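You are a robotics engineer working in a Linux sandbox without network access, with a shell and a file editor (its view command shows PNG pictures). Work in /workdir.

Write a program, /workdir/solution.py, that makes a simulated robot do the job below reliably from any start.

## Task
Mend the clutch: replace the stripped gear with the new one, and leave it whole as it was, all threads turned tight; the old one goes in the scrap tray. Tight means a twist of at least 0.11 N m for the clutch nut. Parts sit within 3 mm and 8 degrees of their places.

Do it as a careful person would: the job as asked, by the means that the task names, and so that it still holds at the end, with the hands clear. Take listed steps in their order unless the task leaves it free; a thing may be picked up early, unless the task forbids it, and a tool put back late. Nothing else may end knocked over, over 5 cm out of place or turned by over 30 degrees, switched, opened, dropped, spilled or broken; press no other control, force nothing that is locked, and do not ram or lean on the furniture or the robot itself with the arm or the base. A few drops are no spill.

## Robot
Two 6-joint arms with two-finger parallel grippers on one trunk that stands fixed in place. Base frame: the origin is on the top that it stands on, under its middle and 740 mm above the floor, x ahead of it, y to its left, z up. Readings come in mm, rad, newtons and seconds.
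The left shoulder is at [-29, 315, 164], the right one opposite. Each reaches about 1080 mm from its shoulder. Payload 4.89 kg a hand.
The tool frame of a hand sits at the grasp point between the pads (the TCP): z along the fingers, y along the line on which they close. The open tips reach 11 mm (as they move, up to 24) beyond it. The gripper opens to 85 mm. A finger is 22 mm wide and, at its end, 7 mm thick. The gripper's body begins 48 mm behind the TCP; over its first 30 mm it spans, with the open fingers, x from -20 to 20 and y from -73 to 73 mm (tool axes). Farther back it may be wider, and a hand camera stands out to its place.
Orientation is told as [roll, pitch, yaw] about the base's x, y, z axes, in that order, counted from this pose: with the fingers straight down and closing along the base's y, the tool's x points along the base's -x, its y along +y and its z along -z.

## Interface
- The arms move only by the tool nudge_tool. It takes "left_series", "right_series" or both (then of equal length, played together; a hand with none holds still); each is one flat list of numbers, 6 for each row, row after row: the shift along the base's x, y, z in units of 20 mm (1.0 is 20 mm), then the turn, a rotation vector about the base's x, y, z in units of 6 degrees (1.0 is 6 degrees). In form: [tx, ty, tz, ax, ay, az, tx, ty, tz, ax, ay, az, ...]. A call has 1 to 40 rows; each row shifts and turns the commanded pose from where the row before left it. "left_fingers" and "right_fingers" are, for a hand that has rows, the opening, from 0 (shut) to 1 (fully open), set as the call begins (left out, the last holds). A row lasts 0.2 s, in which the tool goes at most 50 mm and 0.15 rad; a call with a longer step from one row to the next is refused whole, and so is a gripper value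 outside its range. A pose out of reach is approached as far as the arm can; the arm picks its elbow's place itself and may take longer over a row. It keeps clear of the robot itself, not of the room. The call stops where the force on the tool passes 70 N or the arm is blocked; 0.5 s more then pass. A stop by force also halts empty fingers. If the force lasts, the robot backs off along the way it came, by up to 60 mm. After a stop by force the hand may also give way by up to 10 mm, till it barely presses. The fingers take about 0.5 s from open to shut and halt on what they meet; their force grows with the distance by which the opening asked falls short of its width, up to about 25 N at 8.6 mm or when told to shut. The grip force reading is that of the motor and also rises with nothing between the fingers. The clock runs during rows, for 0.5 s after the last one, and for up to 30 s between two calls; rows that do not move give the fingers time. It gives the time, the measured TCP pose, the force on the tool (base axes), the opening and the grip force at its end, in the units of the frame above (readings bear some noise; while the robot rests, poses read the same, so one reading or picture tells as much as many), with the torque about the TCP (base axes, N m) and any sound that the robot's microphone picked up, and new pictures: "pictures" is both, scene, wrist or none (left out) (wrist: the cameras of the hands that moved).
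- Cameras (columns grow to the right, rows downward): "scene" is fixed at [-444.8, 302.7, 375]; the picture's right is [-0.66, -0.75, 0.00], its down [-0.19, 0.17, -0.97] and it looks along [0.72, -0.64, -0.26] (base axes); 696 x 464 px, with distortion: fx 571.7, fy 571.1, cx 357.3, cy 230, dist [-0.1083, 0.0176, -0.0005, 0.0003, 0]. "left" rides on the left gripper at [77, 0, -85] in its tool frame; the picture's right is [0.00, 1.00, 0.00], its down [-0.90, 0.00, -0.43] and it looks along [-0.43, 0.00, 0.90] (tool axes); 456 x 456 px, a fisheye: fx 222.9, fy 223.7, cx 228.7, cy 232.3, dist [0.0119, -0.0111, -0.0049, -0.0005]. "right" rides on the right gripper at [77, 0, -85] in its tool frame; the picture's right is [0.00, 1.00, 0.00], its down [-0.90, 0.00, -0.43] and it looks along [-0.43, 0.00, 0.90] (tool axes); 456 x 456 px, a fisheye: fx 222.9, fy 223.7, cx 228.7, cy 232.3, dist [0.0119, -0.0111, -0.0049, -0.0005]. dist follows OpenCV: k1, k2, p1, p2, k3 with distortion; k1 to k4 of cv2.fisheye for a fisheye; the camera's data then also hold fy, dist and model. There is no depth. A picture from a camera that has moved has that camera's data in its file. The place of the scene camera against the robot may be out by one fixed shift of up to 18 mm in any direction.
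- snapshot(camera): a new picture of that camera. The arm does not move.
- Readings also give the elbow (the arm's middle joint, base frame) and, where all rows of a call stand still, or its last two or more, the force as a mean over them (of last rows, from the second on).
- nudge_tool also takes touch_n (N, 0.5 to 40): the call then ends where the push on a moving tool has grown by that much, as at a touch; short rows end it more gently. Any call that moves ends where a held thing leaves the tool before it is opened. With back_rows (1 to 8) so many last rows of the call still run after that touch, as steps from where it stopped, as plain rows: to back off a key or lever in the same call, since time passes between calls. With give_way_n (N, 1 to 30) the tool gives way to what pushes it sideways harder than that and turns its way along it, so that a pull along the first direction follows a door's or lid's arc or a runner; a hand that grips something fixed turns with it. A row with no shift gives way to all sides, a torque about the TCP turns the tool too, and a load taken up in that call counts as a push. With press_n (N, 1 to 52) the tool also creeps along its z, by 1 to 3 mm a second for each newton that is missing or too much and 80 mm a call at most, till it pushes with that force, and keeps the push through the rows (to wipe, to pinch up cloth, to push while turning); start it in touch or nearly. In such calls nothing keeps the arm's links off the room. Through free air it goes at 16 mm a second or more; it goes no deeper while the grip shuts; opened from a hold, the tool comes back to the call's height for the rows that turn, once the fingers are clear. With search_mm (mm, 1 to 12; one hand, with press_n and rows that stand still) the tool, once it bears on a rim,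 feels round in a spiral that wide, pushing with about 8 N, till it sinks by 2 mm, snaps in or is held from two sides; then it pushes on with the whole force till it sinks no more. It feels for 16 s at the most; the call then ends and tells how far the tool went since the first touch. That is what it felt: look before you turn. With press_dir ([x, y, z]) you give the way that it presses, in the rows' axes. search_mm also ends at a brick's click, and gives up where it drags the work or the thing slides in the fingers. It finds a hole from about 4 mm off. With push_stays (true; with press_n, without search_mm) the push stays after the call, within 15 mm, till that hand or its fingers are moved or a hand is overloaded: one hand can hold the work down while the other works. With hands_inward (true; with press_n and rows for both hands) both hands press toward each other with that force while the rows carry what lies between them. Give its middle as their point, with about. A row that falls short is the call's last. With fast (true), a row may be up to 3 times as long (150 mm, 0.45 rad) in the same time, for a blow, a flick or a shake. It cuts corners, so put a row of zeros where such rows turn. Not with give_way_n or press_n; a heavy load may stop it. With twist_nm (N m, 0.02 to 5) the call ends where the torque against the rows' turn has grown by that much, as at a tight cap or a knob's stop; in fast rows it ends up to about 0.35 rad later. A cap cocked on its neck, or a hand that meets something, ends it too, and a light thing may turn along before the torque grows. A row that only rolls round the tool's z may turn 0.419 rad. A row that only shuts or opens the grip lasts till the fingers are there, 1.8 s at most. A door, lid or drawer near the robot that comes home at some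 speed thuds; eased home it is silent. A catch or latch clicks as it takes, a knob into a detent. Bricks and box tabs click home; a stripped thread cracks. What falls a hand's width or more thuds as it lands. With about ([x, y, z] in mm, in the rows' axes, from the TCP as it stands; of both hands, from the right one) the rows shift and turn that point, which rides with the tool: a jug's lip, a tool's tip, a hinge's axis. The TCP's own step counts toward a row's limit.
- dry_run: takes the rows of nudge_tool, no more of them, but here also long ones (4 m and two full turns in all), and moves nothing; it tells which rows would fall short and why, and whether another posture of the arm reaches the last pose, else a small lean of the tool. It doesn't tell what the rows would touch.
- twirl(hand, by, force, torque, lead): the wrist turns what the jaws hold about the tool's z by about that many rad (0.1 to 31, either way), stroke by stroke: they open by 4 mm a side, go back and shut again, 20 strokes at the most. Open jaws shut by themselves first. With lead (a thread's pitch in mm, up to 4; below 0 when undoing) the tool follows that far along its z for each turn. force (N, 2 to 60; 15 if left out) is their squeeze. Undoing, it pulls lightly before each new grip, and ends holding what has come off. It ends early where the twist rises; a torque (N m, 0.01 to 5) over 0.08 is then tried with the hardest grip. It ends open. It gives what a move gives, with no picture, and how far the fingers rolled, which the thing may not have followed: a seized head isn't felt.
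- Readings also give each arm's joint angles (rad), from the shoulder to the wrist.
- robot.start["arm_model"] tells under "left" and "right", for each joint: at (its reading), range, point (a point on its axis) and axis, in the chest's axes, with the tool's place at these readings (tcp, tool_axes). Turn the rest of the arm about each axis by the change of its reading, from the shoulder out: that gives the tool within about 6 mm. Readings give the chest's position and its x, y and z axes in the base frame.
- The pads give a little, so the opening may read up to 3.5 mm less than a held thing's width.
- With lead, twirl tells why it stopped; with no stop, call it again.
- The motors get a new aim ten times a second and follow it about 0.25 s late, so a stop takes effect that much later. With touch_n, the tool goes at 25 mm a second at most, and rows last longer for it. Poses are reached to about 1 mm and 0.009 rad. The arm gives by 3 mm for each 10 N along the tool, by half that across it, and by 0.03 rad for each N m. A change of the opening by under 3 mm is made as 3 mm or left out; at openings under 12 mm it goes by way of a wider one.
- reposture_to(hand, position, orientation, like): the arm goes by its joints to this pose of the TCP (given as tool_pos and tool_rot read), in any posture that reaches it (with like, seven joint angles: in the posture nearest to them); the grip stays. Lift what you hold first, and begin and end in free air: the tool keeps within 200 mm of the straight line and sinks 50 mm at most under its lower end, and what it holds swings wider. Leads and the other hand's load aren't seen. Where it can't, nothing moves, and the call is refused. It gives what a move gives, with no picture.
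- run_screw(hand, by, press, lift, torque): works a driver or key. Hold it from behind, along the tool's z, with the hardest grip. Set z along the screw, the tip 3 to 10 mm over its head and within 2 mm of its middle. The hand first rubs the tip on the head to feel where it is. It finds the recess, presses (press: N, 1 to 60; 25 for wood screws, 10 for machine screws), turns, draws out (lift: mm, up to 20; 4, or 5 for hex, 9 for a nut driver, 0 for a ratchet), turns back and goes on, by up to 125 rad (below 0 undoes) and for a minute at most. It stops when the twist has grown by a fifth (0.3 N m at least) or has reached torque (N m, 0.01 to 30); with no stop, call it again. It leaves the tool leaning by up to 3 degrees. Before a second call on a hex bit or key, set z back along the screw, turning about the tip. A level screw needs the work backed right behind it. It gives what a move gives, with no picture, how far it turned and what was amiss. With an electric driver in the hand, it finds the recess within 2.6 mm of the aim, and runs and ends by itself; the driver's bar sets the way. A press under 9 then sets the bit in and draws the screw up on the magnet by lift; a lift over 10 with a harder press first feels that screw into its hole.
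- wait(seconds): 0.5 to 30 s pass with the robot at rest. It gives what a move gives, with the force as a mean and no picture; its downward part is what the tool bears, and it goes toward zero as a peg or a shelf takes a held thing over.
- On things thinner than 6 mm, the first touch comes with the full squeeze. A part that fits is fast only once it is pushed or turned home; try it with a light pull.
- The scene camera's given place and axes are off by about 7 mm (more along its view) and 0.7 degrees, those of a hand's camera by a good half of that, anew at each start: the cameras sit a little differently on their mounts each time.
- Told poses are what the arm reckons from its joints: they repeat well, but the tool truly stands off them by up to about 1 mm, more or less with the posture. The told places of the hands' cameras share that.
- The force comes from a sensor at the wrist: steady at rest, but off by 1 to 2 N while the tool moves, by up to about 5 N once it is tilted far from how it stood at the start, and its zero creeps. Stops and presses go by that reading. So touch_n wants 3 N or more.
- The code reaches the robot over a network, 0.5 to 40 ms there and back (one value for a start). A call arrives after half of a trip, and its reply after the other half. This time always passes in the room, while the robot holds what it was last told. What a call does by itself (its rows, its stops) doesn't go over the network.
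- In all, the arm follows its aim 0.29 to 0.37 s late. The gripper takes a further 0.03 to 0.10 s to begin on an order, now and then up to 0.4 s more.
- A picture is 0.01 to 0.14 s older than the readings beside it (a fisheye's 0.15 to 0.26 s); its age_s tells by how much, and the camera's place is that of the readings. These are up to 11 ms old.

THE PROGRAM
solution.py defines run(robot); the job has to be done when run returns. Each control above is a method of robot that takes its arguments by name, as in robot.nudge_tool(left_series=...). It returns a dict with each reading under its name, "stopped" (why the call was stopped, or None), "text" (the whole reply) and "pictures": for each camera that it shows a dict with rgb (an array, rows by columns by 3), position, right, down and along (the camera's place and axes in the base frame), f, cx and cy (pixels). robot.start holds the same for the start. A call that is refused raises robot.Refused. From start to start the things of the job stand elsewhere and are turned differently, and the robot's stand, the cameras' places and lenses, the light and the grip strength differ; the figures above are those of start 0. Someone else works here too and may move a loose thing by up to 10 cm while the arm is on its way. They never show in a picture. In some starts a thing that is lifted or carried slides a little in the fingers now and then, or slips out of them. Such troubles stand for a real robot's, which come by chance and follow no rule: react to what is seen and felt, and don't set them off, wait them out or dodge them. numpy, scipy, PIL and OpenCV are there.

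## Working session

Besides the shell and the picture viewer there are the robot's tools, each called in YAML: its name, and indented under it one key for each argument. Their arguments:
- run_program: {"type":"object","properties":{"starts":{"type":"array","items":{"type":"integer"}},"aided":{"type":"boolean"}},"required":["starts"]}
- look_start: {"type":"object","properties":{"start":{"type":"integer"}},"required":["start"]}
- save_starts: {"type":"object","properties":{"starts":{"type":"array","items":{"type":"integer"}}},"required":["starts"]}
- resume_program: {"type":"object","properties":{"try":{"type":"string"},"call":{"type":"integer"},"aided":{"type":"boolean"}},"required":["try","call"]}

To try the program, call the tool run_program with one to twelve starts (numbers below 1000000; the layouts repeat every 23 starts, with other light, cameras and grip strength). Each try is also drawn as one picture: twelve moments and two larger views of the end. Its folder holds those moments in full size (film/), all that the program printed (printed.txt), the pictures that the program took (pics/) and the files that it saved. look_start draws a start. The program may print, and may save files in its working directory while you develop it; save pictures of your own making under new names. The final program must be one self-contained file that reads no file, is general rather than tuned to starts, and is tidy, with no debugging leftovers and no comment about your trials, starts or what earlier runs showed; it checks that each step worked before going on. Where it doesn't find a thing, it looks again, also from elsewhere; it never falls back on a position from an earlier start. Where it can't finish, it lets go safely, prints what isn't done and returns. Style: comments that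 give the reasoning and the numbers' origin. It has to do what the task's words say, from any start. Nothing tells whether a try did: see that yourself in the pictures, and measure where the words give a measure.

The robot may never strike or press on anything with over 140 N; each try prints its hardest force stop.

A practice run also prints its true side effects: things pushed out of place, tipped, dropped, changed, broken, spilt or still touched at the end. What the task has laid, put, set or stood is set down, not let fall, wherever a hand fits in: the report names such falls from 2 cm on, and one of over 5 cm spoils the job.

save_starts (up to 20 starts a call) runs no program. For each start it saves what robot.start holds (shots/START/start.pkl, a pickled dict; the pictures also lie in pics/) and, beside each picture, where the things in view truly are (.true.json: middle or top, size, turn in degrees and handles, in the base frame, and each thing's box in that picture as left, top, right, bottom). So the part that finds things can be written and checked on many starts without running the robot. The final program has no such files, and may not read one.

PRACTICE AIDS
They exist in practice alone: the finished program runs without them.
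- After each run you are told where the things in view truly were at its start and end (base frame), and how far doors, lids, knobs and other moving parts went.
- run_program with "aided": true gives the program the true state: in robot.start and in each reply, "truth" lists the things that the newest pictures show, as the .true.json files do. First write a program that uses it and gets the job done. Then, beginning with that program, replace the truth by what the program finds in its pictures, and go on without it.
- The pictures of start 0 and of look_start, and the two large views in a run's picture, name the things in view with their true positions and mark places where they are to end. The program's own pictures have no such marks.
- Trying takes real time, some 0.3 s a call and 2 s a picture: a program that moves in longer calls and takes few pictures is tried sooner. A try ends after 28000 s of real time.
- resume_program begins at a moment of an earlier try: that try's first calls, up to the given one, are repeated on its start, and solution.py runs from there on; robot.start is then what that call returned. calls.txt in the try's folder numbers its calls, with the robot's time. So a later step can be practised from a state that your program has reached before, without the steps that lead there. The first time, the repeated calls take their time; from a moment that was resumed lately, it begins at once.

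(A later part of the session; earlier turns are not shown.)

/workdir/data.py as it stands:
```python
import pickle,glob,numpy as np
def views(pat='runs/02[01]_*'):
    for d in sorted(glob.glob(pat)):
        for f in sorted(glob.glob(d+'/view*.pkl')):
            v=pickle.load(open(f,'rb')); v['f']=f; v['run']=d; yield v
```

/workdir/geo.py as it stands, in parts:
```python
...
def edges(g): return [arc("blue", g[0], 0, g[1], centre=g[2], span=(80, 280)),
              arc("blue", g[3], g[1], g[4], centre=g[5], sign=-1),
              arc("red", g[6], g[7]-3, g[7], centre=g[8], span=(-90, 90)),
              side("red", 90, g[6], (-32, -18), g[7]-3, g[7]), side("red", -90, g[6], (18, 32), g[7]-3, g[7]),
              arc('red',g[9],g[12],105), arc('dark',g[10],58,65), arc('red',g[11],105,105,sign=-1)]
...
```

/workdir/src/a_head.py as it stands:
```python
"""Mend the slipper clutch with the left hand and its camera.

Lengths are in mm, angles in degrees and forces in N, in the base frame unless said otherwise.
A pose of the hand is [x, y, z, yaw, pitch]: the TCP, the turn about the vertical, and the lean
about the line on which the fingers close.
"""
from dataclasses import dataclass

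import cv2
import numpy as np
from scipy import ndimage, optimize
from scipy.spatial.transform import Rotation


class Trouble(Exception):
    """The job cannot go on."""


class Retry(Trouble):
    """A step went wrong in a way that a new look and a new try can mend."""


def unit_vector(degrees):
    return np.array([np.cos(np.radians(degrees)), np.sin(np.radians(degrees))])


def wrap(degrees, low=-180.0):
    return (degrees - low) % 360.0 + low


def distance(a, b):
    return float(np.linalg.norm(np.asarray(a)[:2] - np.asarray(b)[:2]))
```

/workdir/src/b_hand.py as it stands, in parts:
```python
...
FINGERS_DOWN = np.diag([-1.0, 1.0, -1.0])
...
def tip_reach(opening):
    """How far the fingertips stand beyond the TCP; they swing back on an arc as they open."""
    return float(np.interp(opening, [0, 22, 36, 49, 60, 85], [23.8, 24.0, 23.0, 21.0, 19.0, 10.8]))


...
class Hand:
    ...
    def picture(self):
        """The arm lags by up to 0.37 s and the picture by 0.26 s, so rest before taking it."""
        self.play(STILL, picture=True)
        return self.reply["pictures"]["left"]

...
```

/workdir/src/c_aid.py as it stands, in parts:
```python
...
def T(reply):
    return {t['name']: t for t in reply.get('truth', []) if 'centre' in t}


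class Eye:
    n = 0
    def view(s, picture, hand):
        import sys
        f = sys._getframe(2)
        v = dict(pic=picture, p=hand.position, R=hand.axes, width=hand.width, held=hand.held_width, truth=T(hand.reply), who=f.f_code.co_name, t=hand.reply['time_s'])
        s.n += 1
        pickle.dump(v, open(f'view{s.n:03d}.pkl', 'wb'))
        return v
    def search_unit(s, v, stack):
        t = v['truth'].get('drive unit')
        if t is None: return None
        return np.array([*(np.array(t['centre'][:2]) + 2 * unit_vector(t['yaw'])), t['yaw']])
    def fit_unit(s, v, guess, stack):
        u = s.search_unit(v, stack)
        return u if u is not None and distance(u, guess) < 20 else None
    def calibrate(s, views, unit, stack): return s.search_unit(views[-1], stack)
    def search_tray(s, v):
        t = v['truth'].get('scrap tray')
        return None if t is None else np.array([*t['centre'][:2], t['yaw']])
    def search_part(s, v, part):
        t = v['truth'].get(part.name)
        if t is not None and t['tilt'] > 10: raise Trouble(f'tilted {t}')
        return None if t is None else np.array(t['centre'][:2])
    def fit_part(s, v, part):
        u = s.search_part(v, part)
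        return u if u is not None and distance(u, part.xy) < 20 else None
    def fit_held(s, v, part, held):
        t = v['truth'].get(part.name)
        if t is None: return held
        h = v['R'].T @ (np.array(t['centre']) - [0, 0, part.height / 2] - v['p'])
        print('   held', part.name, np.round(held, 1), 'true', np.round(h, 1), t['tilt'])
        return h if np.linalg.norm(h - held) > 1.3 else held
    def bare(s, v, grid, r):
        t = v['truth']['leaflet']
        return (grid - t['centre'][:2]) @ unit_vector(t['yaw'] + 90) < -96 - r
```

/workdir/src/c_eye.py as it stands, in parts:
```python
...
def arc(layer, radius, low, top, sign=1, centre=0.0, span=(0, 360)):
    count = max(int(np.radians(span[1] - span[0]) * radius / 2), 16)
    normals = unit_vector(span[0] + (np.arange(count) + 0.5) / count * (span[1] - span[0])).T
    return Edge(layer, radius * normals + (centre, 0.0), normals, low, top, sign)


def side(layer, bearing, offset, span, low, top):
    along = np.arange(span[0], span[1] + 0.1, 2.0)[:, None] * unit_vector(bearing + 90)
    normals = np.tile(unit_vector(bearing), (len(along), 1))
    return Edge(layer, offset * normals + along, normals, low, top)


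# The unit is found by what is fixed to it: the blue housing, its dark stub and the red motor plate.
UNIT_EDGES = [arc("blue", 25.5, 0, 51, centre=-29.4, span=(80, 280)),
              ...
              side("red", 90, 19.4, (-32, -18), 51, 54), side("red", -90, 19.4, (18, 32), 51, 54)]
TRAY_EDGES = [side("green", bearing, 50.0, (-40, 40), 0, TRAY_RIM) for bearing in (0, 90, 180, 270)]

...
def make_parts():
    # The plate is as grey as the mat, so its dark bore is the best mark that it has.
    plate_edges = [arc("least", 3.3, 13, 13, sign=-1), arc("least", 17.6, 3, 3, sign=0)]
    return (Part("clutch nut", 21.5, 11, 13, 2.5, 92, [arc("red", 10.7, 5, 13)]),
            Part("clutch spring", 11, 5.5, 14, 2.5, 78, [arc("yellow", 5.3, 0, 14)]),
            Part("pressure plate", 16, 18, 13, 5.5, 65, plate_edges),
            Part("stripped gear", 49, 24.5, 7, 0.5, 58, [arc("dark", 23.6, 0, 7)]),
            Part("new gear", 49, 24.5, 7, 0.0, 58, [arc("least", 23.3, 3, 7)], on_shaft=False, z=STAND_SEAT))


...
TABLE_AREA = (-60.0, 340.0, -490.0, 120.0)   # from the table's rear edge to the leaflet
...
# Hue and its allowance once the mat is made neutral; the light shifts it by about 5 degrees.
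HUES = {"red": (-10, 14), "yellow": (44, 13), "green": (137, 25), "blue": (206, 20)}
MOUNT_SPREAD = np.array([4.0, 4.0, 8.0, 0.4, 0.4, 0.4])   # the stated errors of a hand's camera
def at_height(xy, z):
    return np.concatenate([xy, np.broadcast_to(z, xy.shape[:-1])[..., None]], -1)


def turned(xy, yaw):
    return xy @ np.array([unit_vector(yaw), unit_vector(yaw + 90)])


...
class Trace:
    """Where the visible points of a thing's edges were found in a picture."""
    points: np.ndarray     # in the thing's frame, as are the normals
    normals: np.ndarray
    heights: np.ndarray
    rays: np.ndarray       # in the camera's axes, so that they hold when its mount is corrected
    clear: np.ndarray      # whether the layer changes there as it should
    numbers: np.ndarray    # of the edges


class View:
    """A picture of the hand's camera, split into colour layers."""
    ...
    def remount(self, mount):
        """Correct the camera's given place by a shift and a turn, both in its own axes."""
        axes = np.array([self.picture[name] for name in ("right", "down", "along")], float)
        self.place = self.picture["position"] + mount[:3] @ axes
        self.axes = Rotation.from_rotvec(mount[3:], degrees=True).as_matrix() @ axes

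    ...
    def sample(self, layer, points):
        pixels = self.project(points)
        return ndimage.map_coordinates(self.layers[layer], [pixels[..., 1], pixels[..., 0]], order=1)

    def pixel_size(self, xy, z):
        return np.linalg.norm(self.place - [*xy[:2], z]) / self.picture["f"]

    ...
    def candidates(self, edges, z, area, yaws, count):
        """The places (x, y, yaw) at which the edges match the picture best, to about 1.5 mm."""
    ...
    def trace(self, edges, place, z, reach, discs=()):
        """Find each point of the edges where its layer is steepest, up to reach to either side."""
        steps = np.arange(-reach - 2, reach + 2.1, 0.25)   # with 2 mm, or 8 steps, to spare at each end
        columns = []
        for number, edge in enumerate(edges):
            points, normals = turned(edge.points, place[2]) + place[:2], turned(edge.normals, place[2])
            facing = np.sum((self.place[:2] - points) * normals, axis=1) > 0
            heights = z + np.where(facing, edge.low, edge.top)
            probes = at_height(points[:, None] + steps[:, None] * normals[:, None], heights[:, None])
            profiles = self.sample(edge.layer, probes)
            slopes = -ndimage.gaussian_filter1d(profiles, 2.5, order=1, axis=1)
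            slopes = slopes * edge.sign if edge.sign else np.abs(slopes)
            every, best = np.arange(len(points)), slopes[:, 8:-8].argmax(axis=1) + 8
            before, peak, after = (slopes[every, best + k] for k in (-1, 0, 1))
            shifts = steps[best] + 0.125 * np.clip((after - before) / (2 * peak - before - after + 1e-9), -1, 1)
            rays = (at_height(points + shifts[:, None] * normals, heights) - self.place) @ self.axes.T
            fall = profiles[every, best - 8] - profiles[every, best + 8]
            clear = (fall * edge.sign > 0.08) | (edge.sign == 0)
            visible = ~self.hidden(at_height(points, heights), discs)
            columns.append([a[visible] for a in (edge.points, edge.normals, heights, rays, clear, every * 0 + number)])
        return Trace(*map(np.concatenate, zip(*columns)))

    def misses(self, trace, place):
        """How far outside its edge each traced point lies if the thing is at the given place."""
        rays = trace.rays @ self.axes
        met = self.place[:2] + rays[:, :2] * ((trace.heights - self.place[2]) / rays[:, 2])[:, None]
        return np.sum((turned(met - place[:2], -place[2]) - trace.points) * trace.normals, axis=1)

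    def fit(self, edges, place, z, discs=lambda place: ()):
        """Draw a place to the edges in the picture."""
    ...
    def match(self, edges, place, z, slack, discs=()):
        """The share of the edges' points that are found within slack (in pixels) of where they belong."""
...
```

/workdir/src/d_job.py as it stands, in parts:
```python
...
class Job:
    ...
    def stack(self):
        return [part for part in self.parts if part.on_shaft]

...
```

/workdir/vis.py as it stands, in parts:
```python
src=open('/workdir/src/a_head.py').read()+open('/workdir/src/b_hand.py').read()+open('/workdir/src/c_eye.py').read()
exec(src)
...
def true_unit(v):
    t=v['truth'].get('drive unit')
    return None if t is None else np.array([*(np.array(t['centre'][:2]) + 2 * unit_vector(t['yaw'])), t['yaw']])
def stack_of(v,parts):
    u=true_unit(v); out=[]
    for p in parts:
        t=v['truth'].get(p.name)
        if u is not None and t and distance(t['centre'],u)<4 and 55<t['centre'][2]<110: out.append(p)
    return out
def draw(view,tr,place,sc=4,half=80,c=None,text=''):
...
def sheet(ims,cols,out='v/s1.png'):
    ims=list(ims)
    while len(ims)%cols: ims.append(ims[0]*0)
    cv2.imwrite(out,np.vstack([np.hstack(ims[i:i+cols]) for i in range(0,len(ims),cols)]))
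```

```bash
cd /workdir && python - <<'E'
s=open('src/c_eye.py').read()
a=s.index('# The unit is found by'); b=s.index('TRAY_EDGES =')
s=s[:a]+'''# The unit is found by what is fixed to it: the ends of the blue housing and of the red motor plate.
UNIT_EDGES = [arc("blue", 25.6, 0, 51, centre=-29.5, span=(80, 280)),
              arc("red", 19.5, 50.5, 53.5, centre=31.9, span=(-90, 90)),
              side("red", 90, 19.5, (-32, -18), 50.5, 53.5), side("red", -90, 19.5, (18, 32), 50.5, 53.5)]
'''+s[b:]
s+='''

class Eye:
    """Finds the things in views, and knows how the camera truly sits on the hand."""

    def __init__(self):
        self.mount = np.zeros(6)
        self.calibrated = False

    def view(self, picture):
        return View(picture, self.mount)

    def find(self, view, edges, z, yaws, near=None, discs=lambda place: (), allowed=lambda place: True):
        """The place (x, y, yaw) of a thing: within 25 mm of near, or anywhere on the table."""
        area = TABLE_AREA if near is None else (near[0] - 25, near[0] + 25, near[1] - 25, near[1] + 25)
        # Until the mount is known, sizes in the picture may be off by a twentieth.
        slack = 1.2 if self.calibrated else 3.5
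        best, best_share = None, 0.65
        for start in list(filter(allowed, view.candidates(edges, z, area, yaws, 40)))[:6]:
            place = view.fit(edges, start, z, discs)
            share = view.match(edges, place, z, slack, discs(place))
            if share > best_share and allowed(place):
                best, best_share = place, share
            if share > 0.9:
                break
        return best

    @staticmethod
    def stack_discs(unit, stack):
        """What stands on the shaft and may hide the unit's edges."""
        discs = [(*unit[:2], 18.0, 58.0)]
        for part in stack:
            discs += [(*unit[:2], part.radius, part.seat + share * part.height) for share in (0.0, 0.7, 1.4)]
        return discs

    def find_unit(self, view, stack, near=None):
        return self.find(view, UNIT_EDGES, 0.0, np.arange(-180, 180, 8.0), near,
                         lambda place: self.stack_discs(place, stack))

    def find_tray(self, view):
        return self.find(view, TRAY_EDGES, 0.0, np.arange(0, 90, 6.0))

    def find_part(self, view, part, near=None, allowed=lambda place: True):
        place = self.find(view, part.edges, part.z, [0.0], near, allowed=allowed)
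        return None if place is None else place[:2]

    def calibrate(self, views, places, stack):
        """Find the mount with which views from all sides agree on the unit, and tell its place."""
        unit, mount = places[-1], self.mount
        for reach in (5.0, 3.0, 2.0):
            traces = [view.trace(UNIT_EDGES, place, 0.0, reach, self.stack_discs(place, stack))
                      for view, place in zip(views, places)]

            def misses(values):
                for view in views:
                    view.remount(values[:6])
                return np.concatenate([view.misses(trace, values[6:])[trace.clear] for view, trace in zip(views, traces)]
                                      + [values[:6] / MOUNT_SPREAD])

            values = optimize.least_squares(misses, [*mount, *unit], loss="soft_l1", f_scale=0.5, x_scale="jac").x
            misses(values)
            mount, unit = values[:6], values[6:]
            places = [unit] * len(views)
        if min(view.match(UNIT_EDGES, unit, 0.0, 1.2, self.stack_discs(unit, stack)) for view in views) < 0.65:
            return None
        self.mount, self.calibrated = mount, True
        return unit
'''
open('src/c_eye.py','w').write(s)
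E
cat > ev.py <<'E'
from vis import *
import sys,time
runs=collections.defaultdict(list)
for v in views(sys.argv[1] if len(sys.argv)>1 else 'runs/02[01]_*'): runs[v['run']].append(v)
E=collections.defaultdict(list); bad=[]; M={}
def note(k,v,view,edges,z,found,true,discs=()):
    if found is None:
        print('MISS',k,v['f'],np.round(true)); p=np.append(true[:2],true[2] if len(true)>2 else 0.); p=view.fit(edges,p,z)
        bad.append(draw(view,view.trace(edges,p,z,3,discs),p,2,60,text=f"{k} {v['f'][-14:-4]} {view.match(edges,p,z,1.2,discs):.2f}")); return
    p=np.append(found[:2],found[2] if len(found)>2 else 0.)
    e=found[:2]-true[:2]; et=v['R'][:2,:2].T@e
    E[k].append([*e,*et,view.match(edges,p,z,1.2 if eye.calibrated else 3.5,discs)])
    if np.linalg.norm(e)>(20 if not eye.calibrated else 5 if 'far' in k else 1.8):
        print('OFF',k,v['f'],e.round(1)); bad.append(draw(view,view.trace(edges,p,z,3,discs),p,2,60,text=f"{k} {v['f'][-14:-4]} {e.round(1)}"))
t0=time.time()
for r,vs in runs.items():
    parts=make_parts(); eye=Eye(); v=vs[0]; view=eye.view(v['pic']); st=stack_of(v,parts)
    u=eye.find_unit(view,st); note('unit0',v,view,UNIT_EDGES,0,u,true_unit(v),eye.stack_discs(true_unit(v),st))
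    t=v['truth']['scrap tray']; note('tray0',v,view,TRAY_EDGES,0,eye.find_tray(view),np.array([*t['centre'][:2],t['yaw']]))
    note('gear0',v,view,parts[4].edges,13,eye.find_part(view,parts[4]),np.array(v['truth']['new gear']['centre'][:2]))
    cv=vs[1:7]; V=[eye.view(v['pic']) for v in cv]; P=[eye.find_unit(w,st,true_unit(v)) for w,v in zip(V,cv)]
    for w,v,p in zip(V,cv,P): note('cal',v,w,UNIT_EDGES,0,p,true_unit(v),eye.stack_discs(true_unit(v),st))
    u=eye.calibrate([w for w,p in zip(V,P) if p is not None],[p for p in P if p is not None],st); M[r]=eye.mount
    print(r,eye.mount.round(1),(u-true_unit(v)).round(1),np.round([eye.find_unit(eye.view(v['pic']),st,u)[:2]-u[:2] for v in vs[1:8]],1).tolist())
    for v in vs[7:]:
        view=eye.view(v['pic']); st=stack_of(v,parts); tu=true_unit(v)
        if v['who']=='look_at_unit': note('unit',v,view,UNIT_EDGES,0,eye.find_unit(view,st,tu+[3,-2,0]),tu,eye.stack_discs(tu,st))
        if v['who']=='survey':
            note('unit far',v,view,UNIT_EDGES,0,eye.find_unit(view,st),tu,eye.stack_discs(tu,st))
            t=v['truth']['scrap tray']; note('tray far',v,view,TRAY_EDGES,0,eye.find_tray(view),np.array([*t['centre'][:2],t['yaw']]))
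        for p in parts:
            t=v['truth'].get(p.name)
            if t is None: continue
            c=np.array(t['centre']); p.z=c[2]-p.height/2
            if v['who']=='take_from_table' and distance(c,v['p'])<8:
                p.z=13 if p.z>10 else 0
                note(p.name,v,view,p.edges,p.z,eye.find_part(view,p,c[:2]+[3,-2]),c[:2])
            if v['who']=='survey' and p.z<15:
                p.z=13 if p.z>10 else 4 if p.z>3 else 0
                others=[np.array(t['centre'][:2]) for n,t in v['truth'].items() if n!=p.name and n!='leaflet' and distance(t['centre'],c)>30]
                note(p.name+' far',v,view,p.edges,p.z,eye.find_part(view,p,allowed=lambda q:min(distance(q,o) for o in others)>35),c[:2])
            if v['held'] and v['who']=='look_at_unit' and distance(c,v['p'])<8 and c[2]>110:
                p.z=v['p'][2]-(tip_reach(p.width)+p.tips)
                note(p.name+' held',v,view,p.edges,p.z,eye.find_part(view,p,c[:2]),c[:2])
for k,e in E.items():
    e=np.array(e); print(f'{k:24s}',len(e),'tool mean',e[:,2:4].mean(0).round(2),'sd',e[:,2:4].std(0).round(2),'max',np.linalg.norm(e[:,:2],axis=1).max().round(1),'share',np.percentile(e[:,4],[0,10,50]).round(2))
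print(time.time()-t0)
pickle.dump(M,open('mounts2.pkl','wb'))
if bad: sheet(bad[:42],7)
E
python ev.py
```

```text
runs/020_start1 [ 1.3  0.7 -2.1  0.1 -0.2 -0.1] [ 0.3 -0.3  0.6] [[-0.1, 0.1], [-0.0, -0.1], [0.1, 0.1], [-0.0, -0.1], [0.0, -0.1], [0.1, 0.1], [0.0, -0.2]]
MISS pressure plate far runs/020_start1/view014.pkl [ 190. -130.]
MISS new gear runs/020_start1/view015.pkl [ 161. -327.]
MISS new gear held runs/020_start1/view016.pkl [ 142. -252.]
MISS pressure plate held runs/020_start1/view018.pkl [ 128. -252.]
MISS clutch spring held runs/020_start1/view020.pkl [ 104. -238.]
MISS clutch nut held runs/020_start1/view022.pkl [ 103. -238.]
MISS cal runs/021_start28/view003.pkl [  80. -132. -100.]
MISS cal runs/021_start28/view005.pkl [  80. -132. -100.]
MISS cal runs/021_start28/view006.pkl [  80. -132. -100.]
runs/021_start28 [-0.1  0.1 10.5 -0.   0.   0. ] [-0.1  0.7  0.2] [[0.0, -0.1], [0.0, -0.1], [0.1, 0.0], [0.1, -0.4], [-0.2, 0.0], [-0.1, 0.0], [-0.1, -0.1]]
MISS new gear runs/021_start28/view015.pkl [ 131. -280.]
MISS new gear held runs/021_start28/view016.pkl [  76. -171.]
MISS pressure plate held runs/021_start28/view018.pkl [  74. -172.]
MISS clutch spring held runs/021_start28/view020.pkl [  44. -119.]
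runs/021_start29 [ 1.8 -0.4  0.3  0.2 -0.2 -0. ] [-0.5  0.9  0.4] [[-0.1, 0.0], [0.1, -0.2], [0.1, 0.1], [0.0, 0.2], [-0.1, -0.2], [-0.1, 0.2], [-0.3, -0.4]]
MISS tray far runs/021_start29/view014.pkl [200. -25. -90.]
MISS pressure plate far runs/021_start29/view014.pkl [ 220. -170.]
MISS new gear runs/021_start29/view015.pkl [ 192. -312.]
MISS new gear held runs/021_start29/view016.pkl [  34. -219.]
MISS tray far runs/021_start29/view018.pkl [200. -25. -90.]
MISS pressure plate far runs/021_start29/view018.pkl [ 236. -115.]
MISS pressure plate held runs/021_start29/view020.pkl [  96. -186.]
MISS clutch spring held runs/021_start29/view022.pkl [  94. -200.]
MISS tray far runs/021_start29/view027.pkl [200. -25. -90.]
MISS stripped gear far runs/021_start29/view027.pkl [202. -25.]
runs/021_start30 [-0.3 -0.4 -2.1 -0.4  0.4  0.1] [-0.3 -0.1  0.2] [[0.0, -0.1], [-0.1, -0.1], [0.2, 0.0], [0.1, 0.1], [-0.2, -0.0], [-0.1, 0.0], [-0.2, 0.1]]
MISS tray far runs/021_start30/view014.pkl [200. -25. -90.]
MISS pressure plate far runs/021_start30/view014.pkl [  60. -179.]
MISS new gear runs/021_start30/view015.pkl [  98. -297.]
MISS new gear runs/021_start30/view016.pkl [ 240. -330.]
MISS new gear held runs/021_start30/view017.pkl [ 144. -182.]
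MISS pressure plate held runs/021_start30/view019.pkl [ 143. -186.]
MISS clutch spring held runs/021_start30/view021.pkl [ 188. -212.]
MISS clutch nut held runs/021_start30/view023.pkl [ 188. -212.]
MISS tray far runs/021_start30/view026.pkl [200. -25. -90.]
OFF stripped gear far runs/021_start30/view026.pkl [ 138.9 -313. ]
MISS cal runs/021_start33/view005.pkl [ 162. -202.  -85.]
MISS cal runs/021_start33/view006.pkl [ 162. -202.  -85.]
runs/021_start33 [-5.7 -0.4  8.2  0.  -0.1 -0.1] [-0.5  0.1  0.3] [[0.1, -0.1], [0.0, 0.0], [-0.0, 0.0], [0.1, 0.0], [0.1, -0.3], [-0.0, -0.1], [0.0, -0.5]]
MISS tray far runs/021_start33/view014.pkl [150. -25. -90.]
MISS pressure plate far runs/021_start33/view014.pkl [ 241. -140.]
MISS new gear far runs/021_start33/view014.pkl [  34. -288.]
MISS new gear runs/021_start33/view015.pkl [  34. -288.]
MISS new gear held runs/021_start33/view016.pkl [ 169. -242.]
MISS new gear held runs/021_start33/view017.pkl [ 168. -242.]
MISS pressure plate held runs/021_start33/view019.pkl [ 171. -242.]
MISS clutch spring held runs/021_start33/view021.pkl [ 197. -228.]
MISS tray far runs/021_start33/view026.pkl [150. -25. -90.]
MISS stripped gear far runs/021_start33/view026.pkl [151. -25.]
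runs/021_start39 [-0.9  3.4  1.9 -0.  -0.1 -0.1] [-0.6  0.7  0.1] [[0.0, -0.2], [0.1, -0.0], [0.0, 0.1], [0.1, 0.2], [-0.0, 0.0], [-0.2, 0.0], [-0.1, -0.0]]
MISS tray far runs/021_start39/view014.pkl [ 205. -220.   57.]
MISS pressure plate far runs/021_start39/view014.pkl [150.   0.]
MISS new gear runs/021_start39/view015.pkl [ 216. -352.]
MISS new gear held runs/021_start39/view016.pkl [  75. -183.]
MISS clutch spring held runs/021_start39/view020.pkl [  43. -143.]
MISS clutch nut held runs/021_start39/view022.pkl [  43. -143.]
MISS tray far runs/021_start39/view025.pkl [ 205. -220.   57.]
MISS cal runs/021_start40/view003.pkl [ 289. -312.  -88.]
MISS cal runs/021_start40/view005.pkl [ 289. -312.  -88.]
MISS cal runs/021_start40/view006.pkl [ 289. -312.  -88.]
runs/021_start40 [ 3.4 -1.5 10.3  0.  -0.1 -0.1] [ 0.9 -0.8 -0.1] [[0.1, -0.1], [0.4, 0.3], [0.0, 0.1], [0.3, -0.0], [-0.5, -0.4], [-0.1, -0.1], [-0.4, -0.6]]
runs/021_start45 [-0.4  3.   6.6 -0.2  0.1  0. ] [-0.9 -0.3 -0.1] [[0.0, -0.0], [-0.0, 0.1], [-0.1, -0.0], [0.0, -0.1], [0.0, 0.2], [0.1, -0.2], [0.0, 0.1]]
MISS tray far runs/021_start45/view014.pkl [ 219. -136.  174.]
MISS pressure plate far runs/021_start45/view014.pkl [ 199. -250.]
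MISS new gear runs/021_start45/view015.pkl [ 208. -378.]
MISS new gear held runs/021_start45/view016.pkl [  99. -205.]
MISS pressure plate held runs/021_start45/view018.pkl [  97. -207.]
MISS clutch spring held runs/021_start45/view020.pkl [  35. -207.]
MISS clutch nut held runs/021_start45/view022.pkl [  35. -207.]
MISS tray far runs/021_start45/view025.pkl [ 219. -136.  174.]
MISS stripped gear far runs/021_start45/view025.pkl [ 219. -136.]
runs/021_start46 [ 0.1  0.4 -3.3 -0.1 -0.7 -0.1] [-0.4  0.5 -0.2] [[-0.1, -0.0], [0.1, -0.1], [-0.1, 0.2], [0.1, -0.0], [0.1, -0.0], [-0.1, -0.1], [0.4, -0.4]]
MISS tray far runs/021_start46/view014.pkl [200. -25. -90.]
MISS pressure plate far runs/021_start46/view014.pkl [ 231. -260.]
MISS new gear runs/021_start46/view015.pkl [ 155. -342.]
MISS new gear runs/021_start46/view016.pkl [  99. -111.]
MISS new gear held runs/021_start46/view017.pkl [ 118. -260.]
MISS pressure plate held runs/021_start46/view019.pkl [ 117. -261.]
MISS clutch spring held runs/021_start46/view021.pkl [ 116. -262.]
MISS tray far runs/021_start46/view026.pkl [200. -25. -90.]
OFF stripped gear far runs/021_start46/view026.pkl [ 119.  -141.4]
unit0                    9 tool mean [ 1.63 -0.46] sd [3.22 3.36] max 7.2 share [0.87 0.91 0.93]
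tray0                    9 tool mean [ 1.29 -1.36] sd [3.21 5.12] max 8.4 share [0.99 1.   1.  ]
gear0                    9 tool mean [ 2.06 -1.18] sd [3.49 3.49] max 8.6 share [1. 1. 1.]
cal                      46 tool mean [ 1.1  -0.45] sd [2.41 2.71] max 6.6 share [0.68 0.9  0.93]
unit                     99 tool mean [ 0.12 -0.  ] sd [0.51 0.53] max 1.7 share [0.89 0.94 0.99]
unit far                 16 tool mean [-0.25  0.39] sd [0.45 0.52] max 1.5 share [0.87 0.89 0.97]
tray far                 3 tool mean [-0.   -0.24] sd [1.92 0.12] max 2.7 share [0.81 0.82 0.87]
clutch nut far           9 tool mean [0.27 0.14] sd [0.76 0.71] max 1.5 share [0.88 0.95 1.  ]
clutch spring far        5 tool mean [-0.48 -0.1 ] sd [0.2  0.46] max 1.0 share [0.69 0.71 0.94]
new gear far             7 tool mean [0.17 0.92] sd [1.41 0.63] max 2.8 share [0.7  0.71 0.85]
pressure plate           8 tool mean [ 0.36 -0.27] sd [0.47 0.54] max 1.4 share [0.75 0.84 0.95]
clutch spring            8 tool mean [-0.1  -0.33] sd [0.64 0.49] max 1.4 share [0.81 0.86 0.94]
clutch nut               8 tool mean [-0.13 -0.13] sd [0.72 0.34] max 1.4 share [1. 1. 1.]
pressure plate far       1 tool mean [ 0.9  -1.35] sd [0. 0.] max 1.6 share [0.82 0.82 0.82]
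clutch nut held          4 tool mean [ 0.05 -0.25] sd [0.35 0.27] max 0.8 share [0.73 0.77 0.88]
stripped gear far        5 tool mean [-51.22 -90.47] sd [ 63.78 124.11] max 342.4 share [0.64 0.65 0.92]
pressure plate held      1 tool mean [-0.57 -0.56] sd [0. 0.] max 0.8 share [0.75 0.75 0.75]
94.38004612922668
```

View /workdir/v/s1.png

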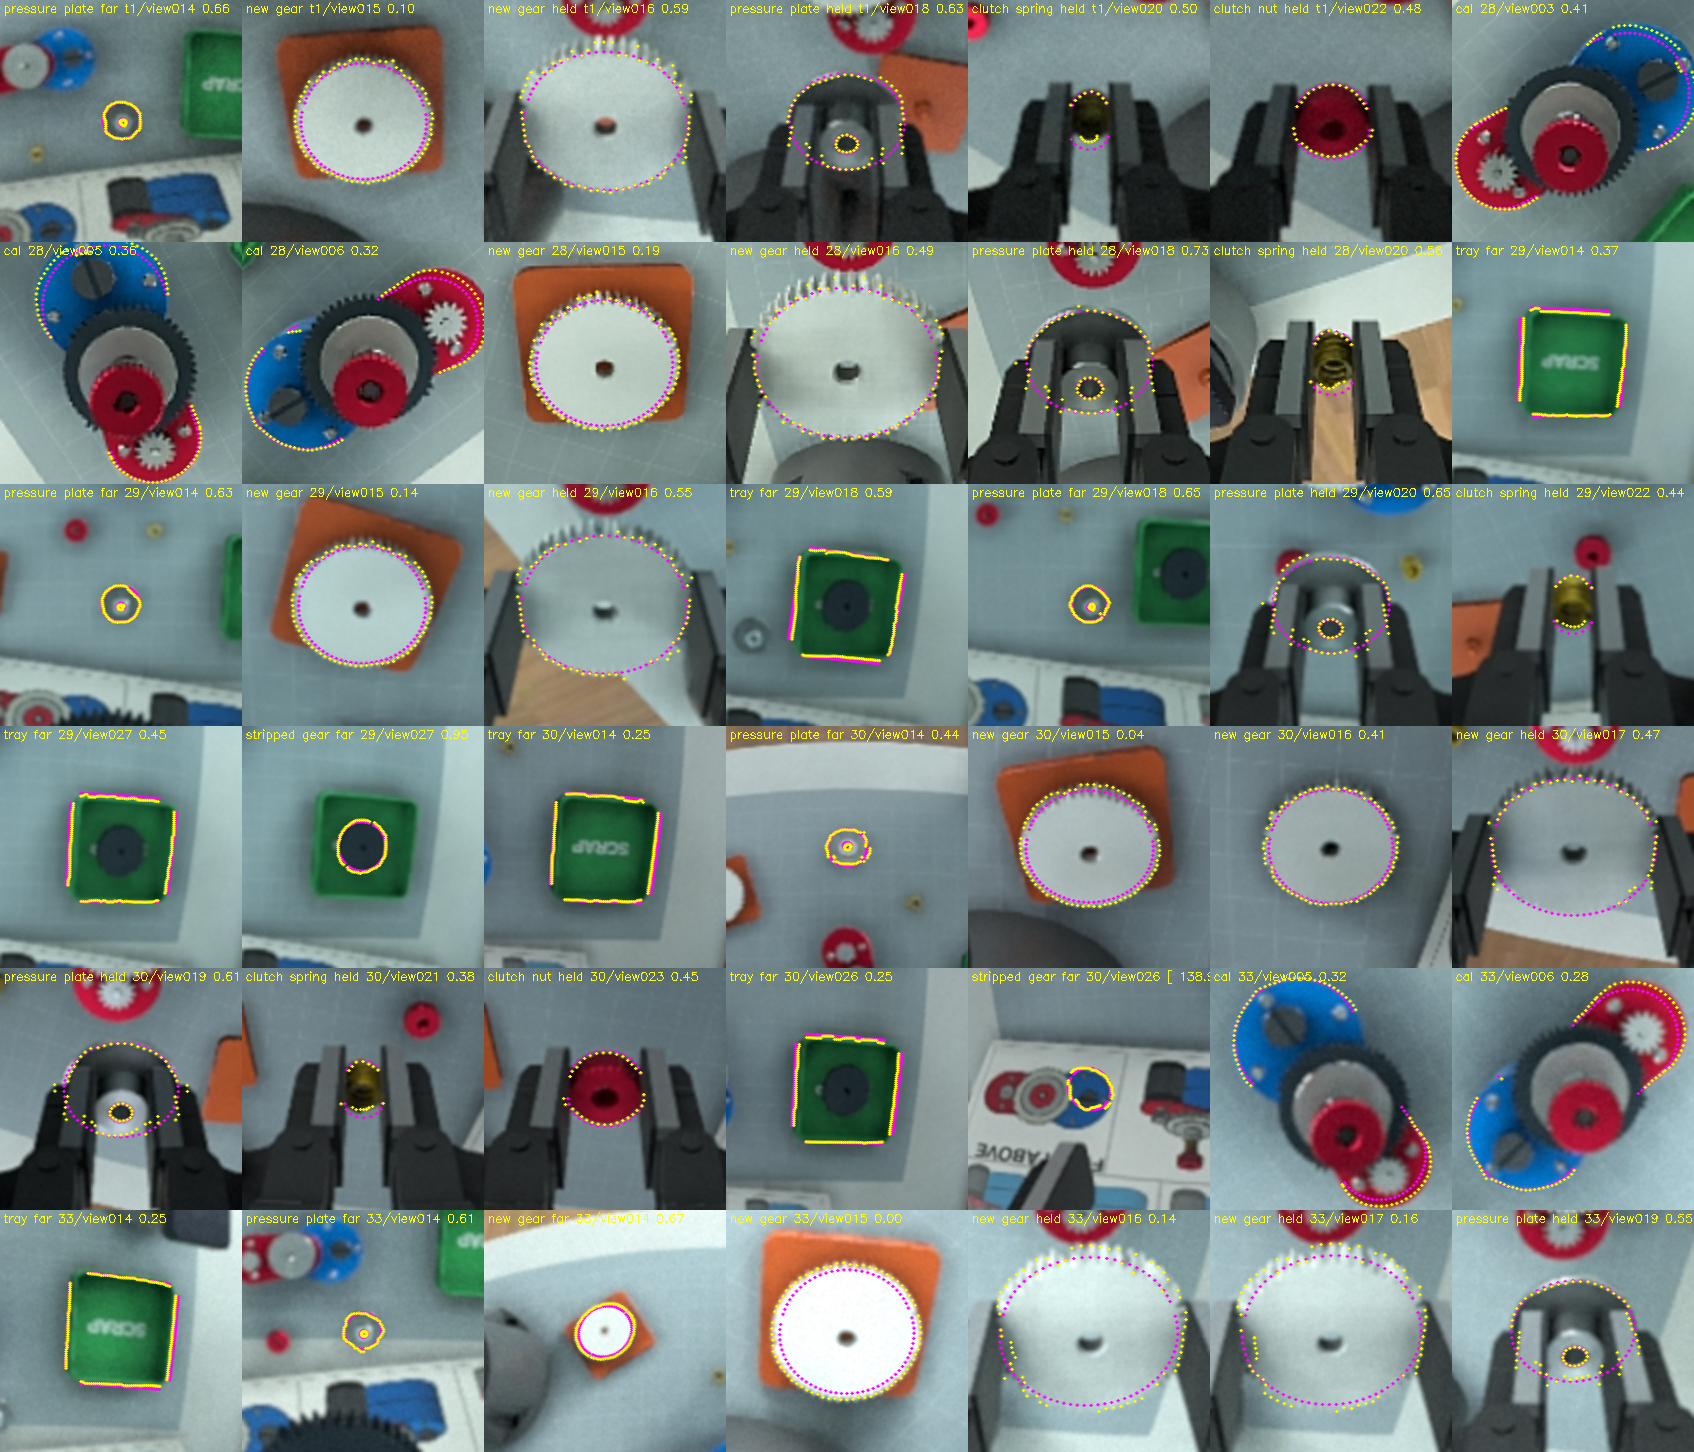

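```bash
cd /workdir && python - <<'E'
s=open('src/c_eye.py').read()
s=s.replace('''    clear: np.ndarray      # whether the layer changes there as it should
''','''    clear: np.ndarray      # whether the layer changes there as it should
    signs: np.ndarray
''')
s=s.replace('''            columns.append([a[visible] for a in (edge.points, edge.normals, heights, rays, clear, every * 0 + number)])
''','''            columns.append([column[visible] for column in (edge.points, edge.normals, heights, rays, clear,
                                                           every * 0 + edge.sign, every * 0 + number)])
''')
a=s.index('    def misses(self'); 
s=s[:a]+'''    def misses(self, trace, place, swell):
        """How far outside its edge each traced point lies. Blur lets bright things swell a little."""
        rays = trace.rays @ self.axes
        met = self.place[:2] + rays[:, :2] * ((trace.heights - self.place[2]) / rays[:, 2])[:, None]
        local = turned(met - place[:2], -place[2])
        return np.sum((local - trace.points) * trace.normals, axis=1) - swell * trace.signs

    def fit(self, edges, place, z, discs=lambda place: ()):
        """Draw a place to the edges in the picture. Gives the new place and the swell."""
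        values = np.append(place, 0.0)
        for reach in (5.0, 4.0, 3.0):
            trace = self.trace(edges, values[:3], z, reach + abs(values[3]), discs(values))
            if trace.clear.sum() < 8:
                break
            # The two weak terms hold the yaw of a round thing, and the swell of a half hidden one.
            values = optimize.least_squares(
                lambda v: np.append(self.misses(trace, v[:3], v[3])[trace.clear], [0.01 * (v[2] - place[2]), 0.5 * v[3]]),
                values, loss="soft_l1", f_scale=0.4, x_scale="jac").x
        return values[:3], values[3]

    def match(self, edges, place, swell, z, within, discs=()):
        """The share of the edges' points that are found where they belong."""
        trace = self.trace(edges, place, z, 3 * within + abs(swell), discs)
        if len(trace.points) < 0.5 * sum(len(edge.points) for edge in edges):
            return 0.0
        good = trace.clear & (np.abs(self.misses(trace, place, swell)) < within)
        shares = [good[trace.numbers == n].mean() for n in set(trace.numbers) if np.sum(trace.numbers == n) > 10]
        return float(min(good.mean(), min(shares, default=0.0) + 0.25))

    def ring(self, layer, xy, radius, z=0.0):
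        return self.sample(layer, at_height(xy[:2] + radius * unit_vector(np.arange(0, 360, 10)).T, z))

    def room(self, points):
        """Each point's distance from anything but bare mat, and from the pale leaflet or table."""
        step = 2.0
        xs, ys = np.arange(*TABLE_AREA[:2], step), np.arange(*TABLE_AREA[2:], step)
        plan = at_height(np.stack(np.meshgrid(xs, ys, indexing="ij"), -1), 0.0)
        least = self.sample("least", plan)
        # The table is 1.4 times as bright as the mat, the leaflet more.
        pale = ndimage.binary_opening(least > 1.25, iterations=3)
        busy = pale | (self.sample("colour", plan) > 0.25) | (ndimage.gaussian_gradient_magnitude(least, 1.5) > 0.025)
        cells = tuple(((points - (xs[0], ys[0])) / step).astype(int).T)
        return [step * ndimage.distance_transform_edt(~mask)[cells] for mask in (busy, pale)]


class Eye:
    """Finds the things in views, and knows how the camera truly sits on the hand."""

    def __init__(self):
        self.mount = np.zeros(6)
        self.calibrated = False

    def view(self, picture):
        return View(picture, self.mount)

    def find(self, view, edges, z, yaws, near=None, discs=lambda place: (), allowed=lambda place: True):
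        """The place (x, y, yaw) of a thing: within 25 mm of near, or anywhere on the table."""
        area = TABLE_AREA if near is None else (near[0] - 25, near[0] + 25, near[1] - 25, near[1] + 25)
        size = max(np.linalg.norm(edge.points, axis=1).max() for edge in edges)
        # Until the mount is known, sizes in the picture may be off by a twelfth.
        slack = size * (0.04 if self.calibrated else 0.08)
        best, best_share = None, 0.65
        for start in list(filter(allowed, view.candidates(edges, z, area, yaws, 60)))[:6]:
            place, swell = view.fit(edges, start, z, discs)
            pixel = view.pixel_size(place, z + edges[0].top)
            share = view.match(edges, place, swell, z, max(1.2 * pixel, 0.7 * slack), discs(place))
            if share > best_share and abs(swell) < pixel + slack and allowed(place):
                best, best_share = place, share
            if best_share > 0.9:
                break
        return best

    @staticmethod
    def stack_discs(unit, stack):
        """What stands on the shaft and may hide the unit's edges."""
        discs = [(*unit[:2], 18.0, 58.0)]
        for part in stack:
            discs += [(*unit[:2], part.radius, part.seat + share * part.height) for share in (0.0, 0.7, 1.4)]
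        return discs

    def find_unit(self, view, stack, near=None):
        return self.find(view, UNIT_EDGES, 0.0, np.arange(-180, 180, 8.0), near,
                         lambda place: self.stack_discs(place, stack))

    def find_tray(self, view):
        return self.find(view, TRAY_EDGES, 0.0, np.arange(0, 90, 6.0))

    def find_part(self, view, part, near=None, allowed=lambda place: True):
        def real(place):
            # The leaflet, whose foot is 230 mm off or more, shows all the parts as well, but on white.
            around = view.ring("least", place, part.radius + 22)
            return allowed(place) and (place[0] < 230 or np.mean((around > 0.6) & (around < 1.2)) > 0.4)

        place = self.find(view, part.edges, part.z, [0.0], near, allowed=real)
        return None if place is None else place[:2]

    def held_shift(self, view, part, underside, yaw):
        """How far a held part seems to lie ahead of its place, or None if it is not seen there.

        The camera looks at it aslant, so a slide along the fingers shows as such a shift too.
        """
        edges = []
        for edge in part.edges[:1]:
            free = np.abs(edge.normals[:, 1]) < (0.8 if edge.sign > 0 else 2.0)   # the pads hide the flanks
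            edges.append(replace(edge, points=edge.points[free], normals=edge.normals[free]))
        place, swell = view.fit(edges, np.append(underside[:2], yaw), underside[2])
        if abs(swell) > 2.0 or view.match(edges, place, swell, underside[2], 1.5) < 0.5:
            return None
        return float((place[:2] - underside[:2]) @ unit_vector(yaw))

    def calibrate(self, views, places, stack):
        """Find the mount with which views from all sides agree on the unit, and tell its place."""
        values = np.array([*self.mount, *places[-1], 0.0])

        def misses(values, traces):
            for view in views:
                view.remount(values[:6])
            return np.concatenate([values[:6] / MOUNT_SPREAD] + [view.misses(trace, values[6:9], values[9])[trace.clear]
                                                                 for view, trace in zip(views, traces)])

        for reach in (6.0, 3.0, 2.0):
            traces = [view.trace(UNIT_EDGES, place, 0.0, reach, self.stack_discs(place, stack))
                      for view, place in zip(views, places)]
            values = optimize.least_squares(misses, values, args=(traces,), loss="soft_l1", f_scale=0.4, x_scale="jac").x
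            misses(values, traces)
            places = [values[6:9]] * len(views)
        unit, discs = places[0], self.stack_discs(places[0], stack)
        if min(view.match(UNIT_EDGES, unit, values[9], 0.0, 1.0, discs) for view in views) < 0.65:
            return None
        self.mount, self.calibrated = values[:6], True
        return unit
'''
s=s.replace('arc("least", 23.3, 3, 7)','arc("least", 24.3, 2, 7)').replace('arc("red", 10.7, 5, 13)','arc("red", 11.0, 5, 13)').replace('bearing, 50.0, (-40, 40)','bearing, 49.5, (-40, 40)')
s=s.replace('"blue": (206, 20)}','"blue": (206, 20), "orange": (14, 10)}')
open('src/c_eye.py','w').write(s)
s=open('src/a_head.py').read().replace('import dataclass','import dataclass, replace'); open('src/a_head.py','w').write(s)
s=open('ev.py').read()
a=s.index('def note'); b=s.index('t0=time')
s=s[:a]+'''CNT=collections.Counter()
def note(k,v,view,edges,z,found,true,discs=()):
    q=true if found is None else found
    p,sw=view.fit(edges,np.append(q[:2],q[2] if len(q)>2 else 0.),z,lambda p:discs)
    size=max(np.linalg.norm(edge.points, axis=1).max() for edge in edges)
    m=view.match(edges,p,sw,z,max(1.2*view.pixel_size(p,z+edges[0].top),.7*size*(.04 if eye.calibrated else .08)),discs)
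    if found is None:
        CNT['miss '+k]+=1
        bad.append(draw(view,view.trace(edges,p,z,3,discs),p,2,60,text=f"{k[-14:]} {v['f'][-14:-12]}/{v['f'][-7:-4]} {m:.2f} {sw:.1f}")); return
    e=found[:2]-true[:2]; et=v['R'][:2,:2].T@e
    if np.linalg.norm(e)>(20 if not eye.calibrated else 5 if 'far' in k else 1.8):
        CNT['off '+k]+=1; bad.append(draw(view,view.trace(edges,p,z,3,discs),p,2,60,text=f"{k[-14:]} {v['f'][-14:-12]}/{v['f'][-7:-4]} {e.round(1)}"))
    E[k].append([*e,*et,m,sw])
H=collections.defaultdict(list)
'''+s[b:]
s=s.replace('''                note(p.name+' held',v,view,p.edges,p.z,eye.find_part(view,p,c[:2]),c[:2])''','''                yaw=Rotation.from_matrix(v['R']@FINGERS_DOWN).as_euler('xyz',degrees=True)[2]
                h=[eye.held_shift(view,p,np.array([*(c[:2]+d*unit_vector(yaw)),p.z]),yaw) for d in (0,2.5)]
                H[p.name].append([None if x is None else round(x,1) for x in h])''')
s=s.replace('''    print(r,eye.mount.round(1),(u-true_unit(v)).round(1),np.round([eye.find_unit(eye.view(v['pic']),st,u)[:2]-u[:2] for v in vs[1:8]],1).tolist())''','''    print(r,eye.mount.round(1),(u-true_unit(v)).round(1),np.abs([eye.find_unit(eye.view(v['pic']),st,u)[:2]-u[:2] for v in vs[1:7]]).max().round(1))''')
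s=s.replace("np.percentile(e[:,4],[0,10,50]).round(2))","np.percentile(e[:,4],[0,10,50]).round(2),'swell',np.percentile(e[:,5],[0,50,100]).round(1))\nprint(CNT)\nfor k,h in H.items(): print(k,h)")
open('ev.py','w').write(s)
E
python ev.py
```

```text
runs/020_start1 [ 1.3  0.5 -1.2  0.1 -0.2 -0.1] [ 0.3 -0.3  0.6] 0.1
runs/021_start28 [-0.5 -0.2 10.   0.1 -0.1 -0. ] [-0.1  0.6  0.1] 0.2
runs/021_start29 [ 1.9 -0.2 -1.2  0.3 -0.2 -0. ] [-0.5  0.9  0.4] 0.3
runs/021_start30 [-0.3 -0.3 -2.7 -0.4  0.4  0.1] [-0.3 -0.1  0.2] 0.2
runs/021_start33 [-6.1  0.1  7.7 -0.  -0.2 -0.1] [-0.5  0.1  0.3] 0.1
runs/021_start39 [-0.9  3.5  1.1 -0.  -0.1 -0.1] [-0.6  0.7  0.1] 0.2
runs/021_start40 [ 1.6 -1.4  8.   0.2 -0.6 -0.1] [ 0.8 -0.7 -0.1] 0.2
runs/021_start45 [-0.4  3.   6.7 -0.2  0.1  0. ] [-0.9 -0.3 -0.1] 0.2
runs/021_start46 [ 0.1  0.4 -3.1 -0.1 -0.7 -0.1] [-0.4  0.5 -0.2] 0.2
unit0                    9 tool mean [ 1.45 -0.7 ] sd [3.25 3.79] max 9.3 share [0.91 0.91 0.92] swell [-0.2  0.3  1.7]
tray0                    9 tool mean [ 0.89 -1.06] sd [3.13 4.  ] max 6.9 share [0.95 0.96 0.99] swell [-2.5 -1.1  1. ]
cal                      54 tool mean [ 1.31 -0.39] sd [2.17 2.77] max 6.2 share [0.88 0.91 0.93] swell [-0.7  0.2  2.1]
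unit                     99 tool mean [ 0.1  -0.04] sd [0.5  0.53] max 1.6 share [0.92 0.94 0.99] swell [-0.4  0.1  0.5]
unit far                 16 tool mean [-0.16  0.44] sd [0.47 0.47] max 1.3 share [0.9  0.91 0.97] swell [-0.1  0.3  0.5]
tray far                 13 tool mean [0.01 0.11] sd [1.08 0.7 ] max 2.6 share [0.76 0.94 0.96] swell [-2.  -1.4 -0.2]
clutch nut far           6 tool mean [0.14 0.27] sd [0.78 0.56] max 1.5 share [1. 1. 1.] swell [-2.  -0.8 -0.6]
pressure plate           7 tool mean [ 0.36 -0.27] sd [0.53 0.58] max 1.5 share [0.8  0.81 0.94] swell [0.2 0.4 0.5]
clutch nut               8 tool mean [-0.25 -0.15] sd [0.64 0.31] max 1.3 share [1. 1. 1.] swell [-0.6 -0.4 -0.4]
clutch spring far        1 tool mean [-0.28  0.22] sd [0. 0.] max 0.4 share [0.69 0.69 0.69] swell [-0.2 -0.2 -0.2]
pressure plate far       1 tool mean [ 0.67 -0.95] sd [0. 0.] max 1.2 share [0.8 0.8 0.8] swell [0.7 0.7 0.7]
clutch spring            3 tool mean [-0.3  -0.89] sd [0.4  0.95] max 2.2 share [0.62 0.68 0.88] swell [-0.9 -0.6 -0.2]
Counter({'miss new gear': 10, 'miss gear0': 9, 'miss pressure plate far': 8, 'miss new gear far': 8, 'miss stripped gear far': 8, 'miss clutch spring': 5, 'miss clutch spring far': 4, 'miss clutch nut far': 3, 'miss tray far': 3, 'miss pressure plate': 1, 'off clutch spring': 1})
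new gear [[None, None], [None, None], [None, None], [None, None], [None, None], [None, None], [None, None], [None, None], [None, None]]
pressure plate [[-0.7, None], [0.4, -1.5], [None, -1.9], [0.1, -2.4], [0.5, -2.0], [1.0, -1.4], [0.5, None], [0.3, -2.2]]
clutch spring [[None, None], [None, None], [None, None], [None, None], [None, None], [None, None], [None, None], [None, None]]
clutch nut [[-0.7, -3.2], [0.0, -2.5], [0.3, -2.2], [0.6, -1.9], [-0.2, -2.7], [1.7, -0.8], [0.6, -1.9], [0.4, -2.1]]
106.3397741317749
```

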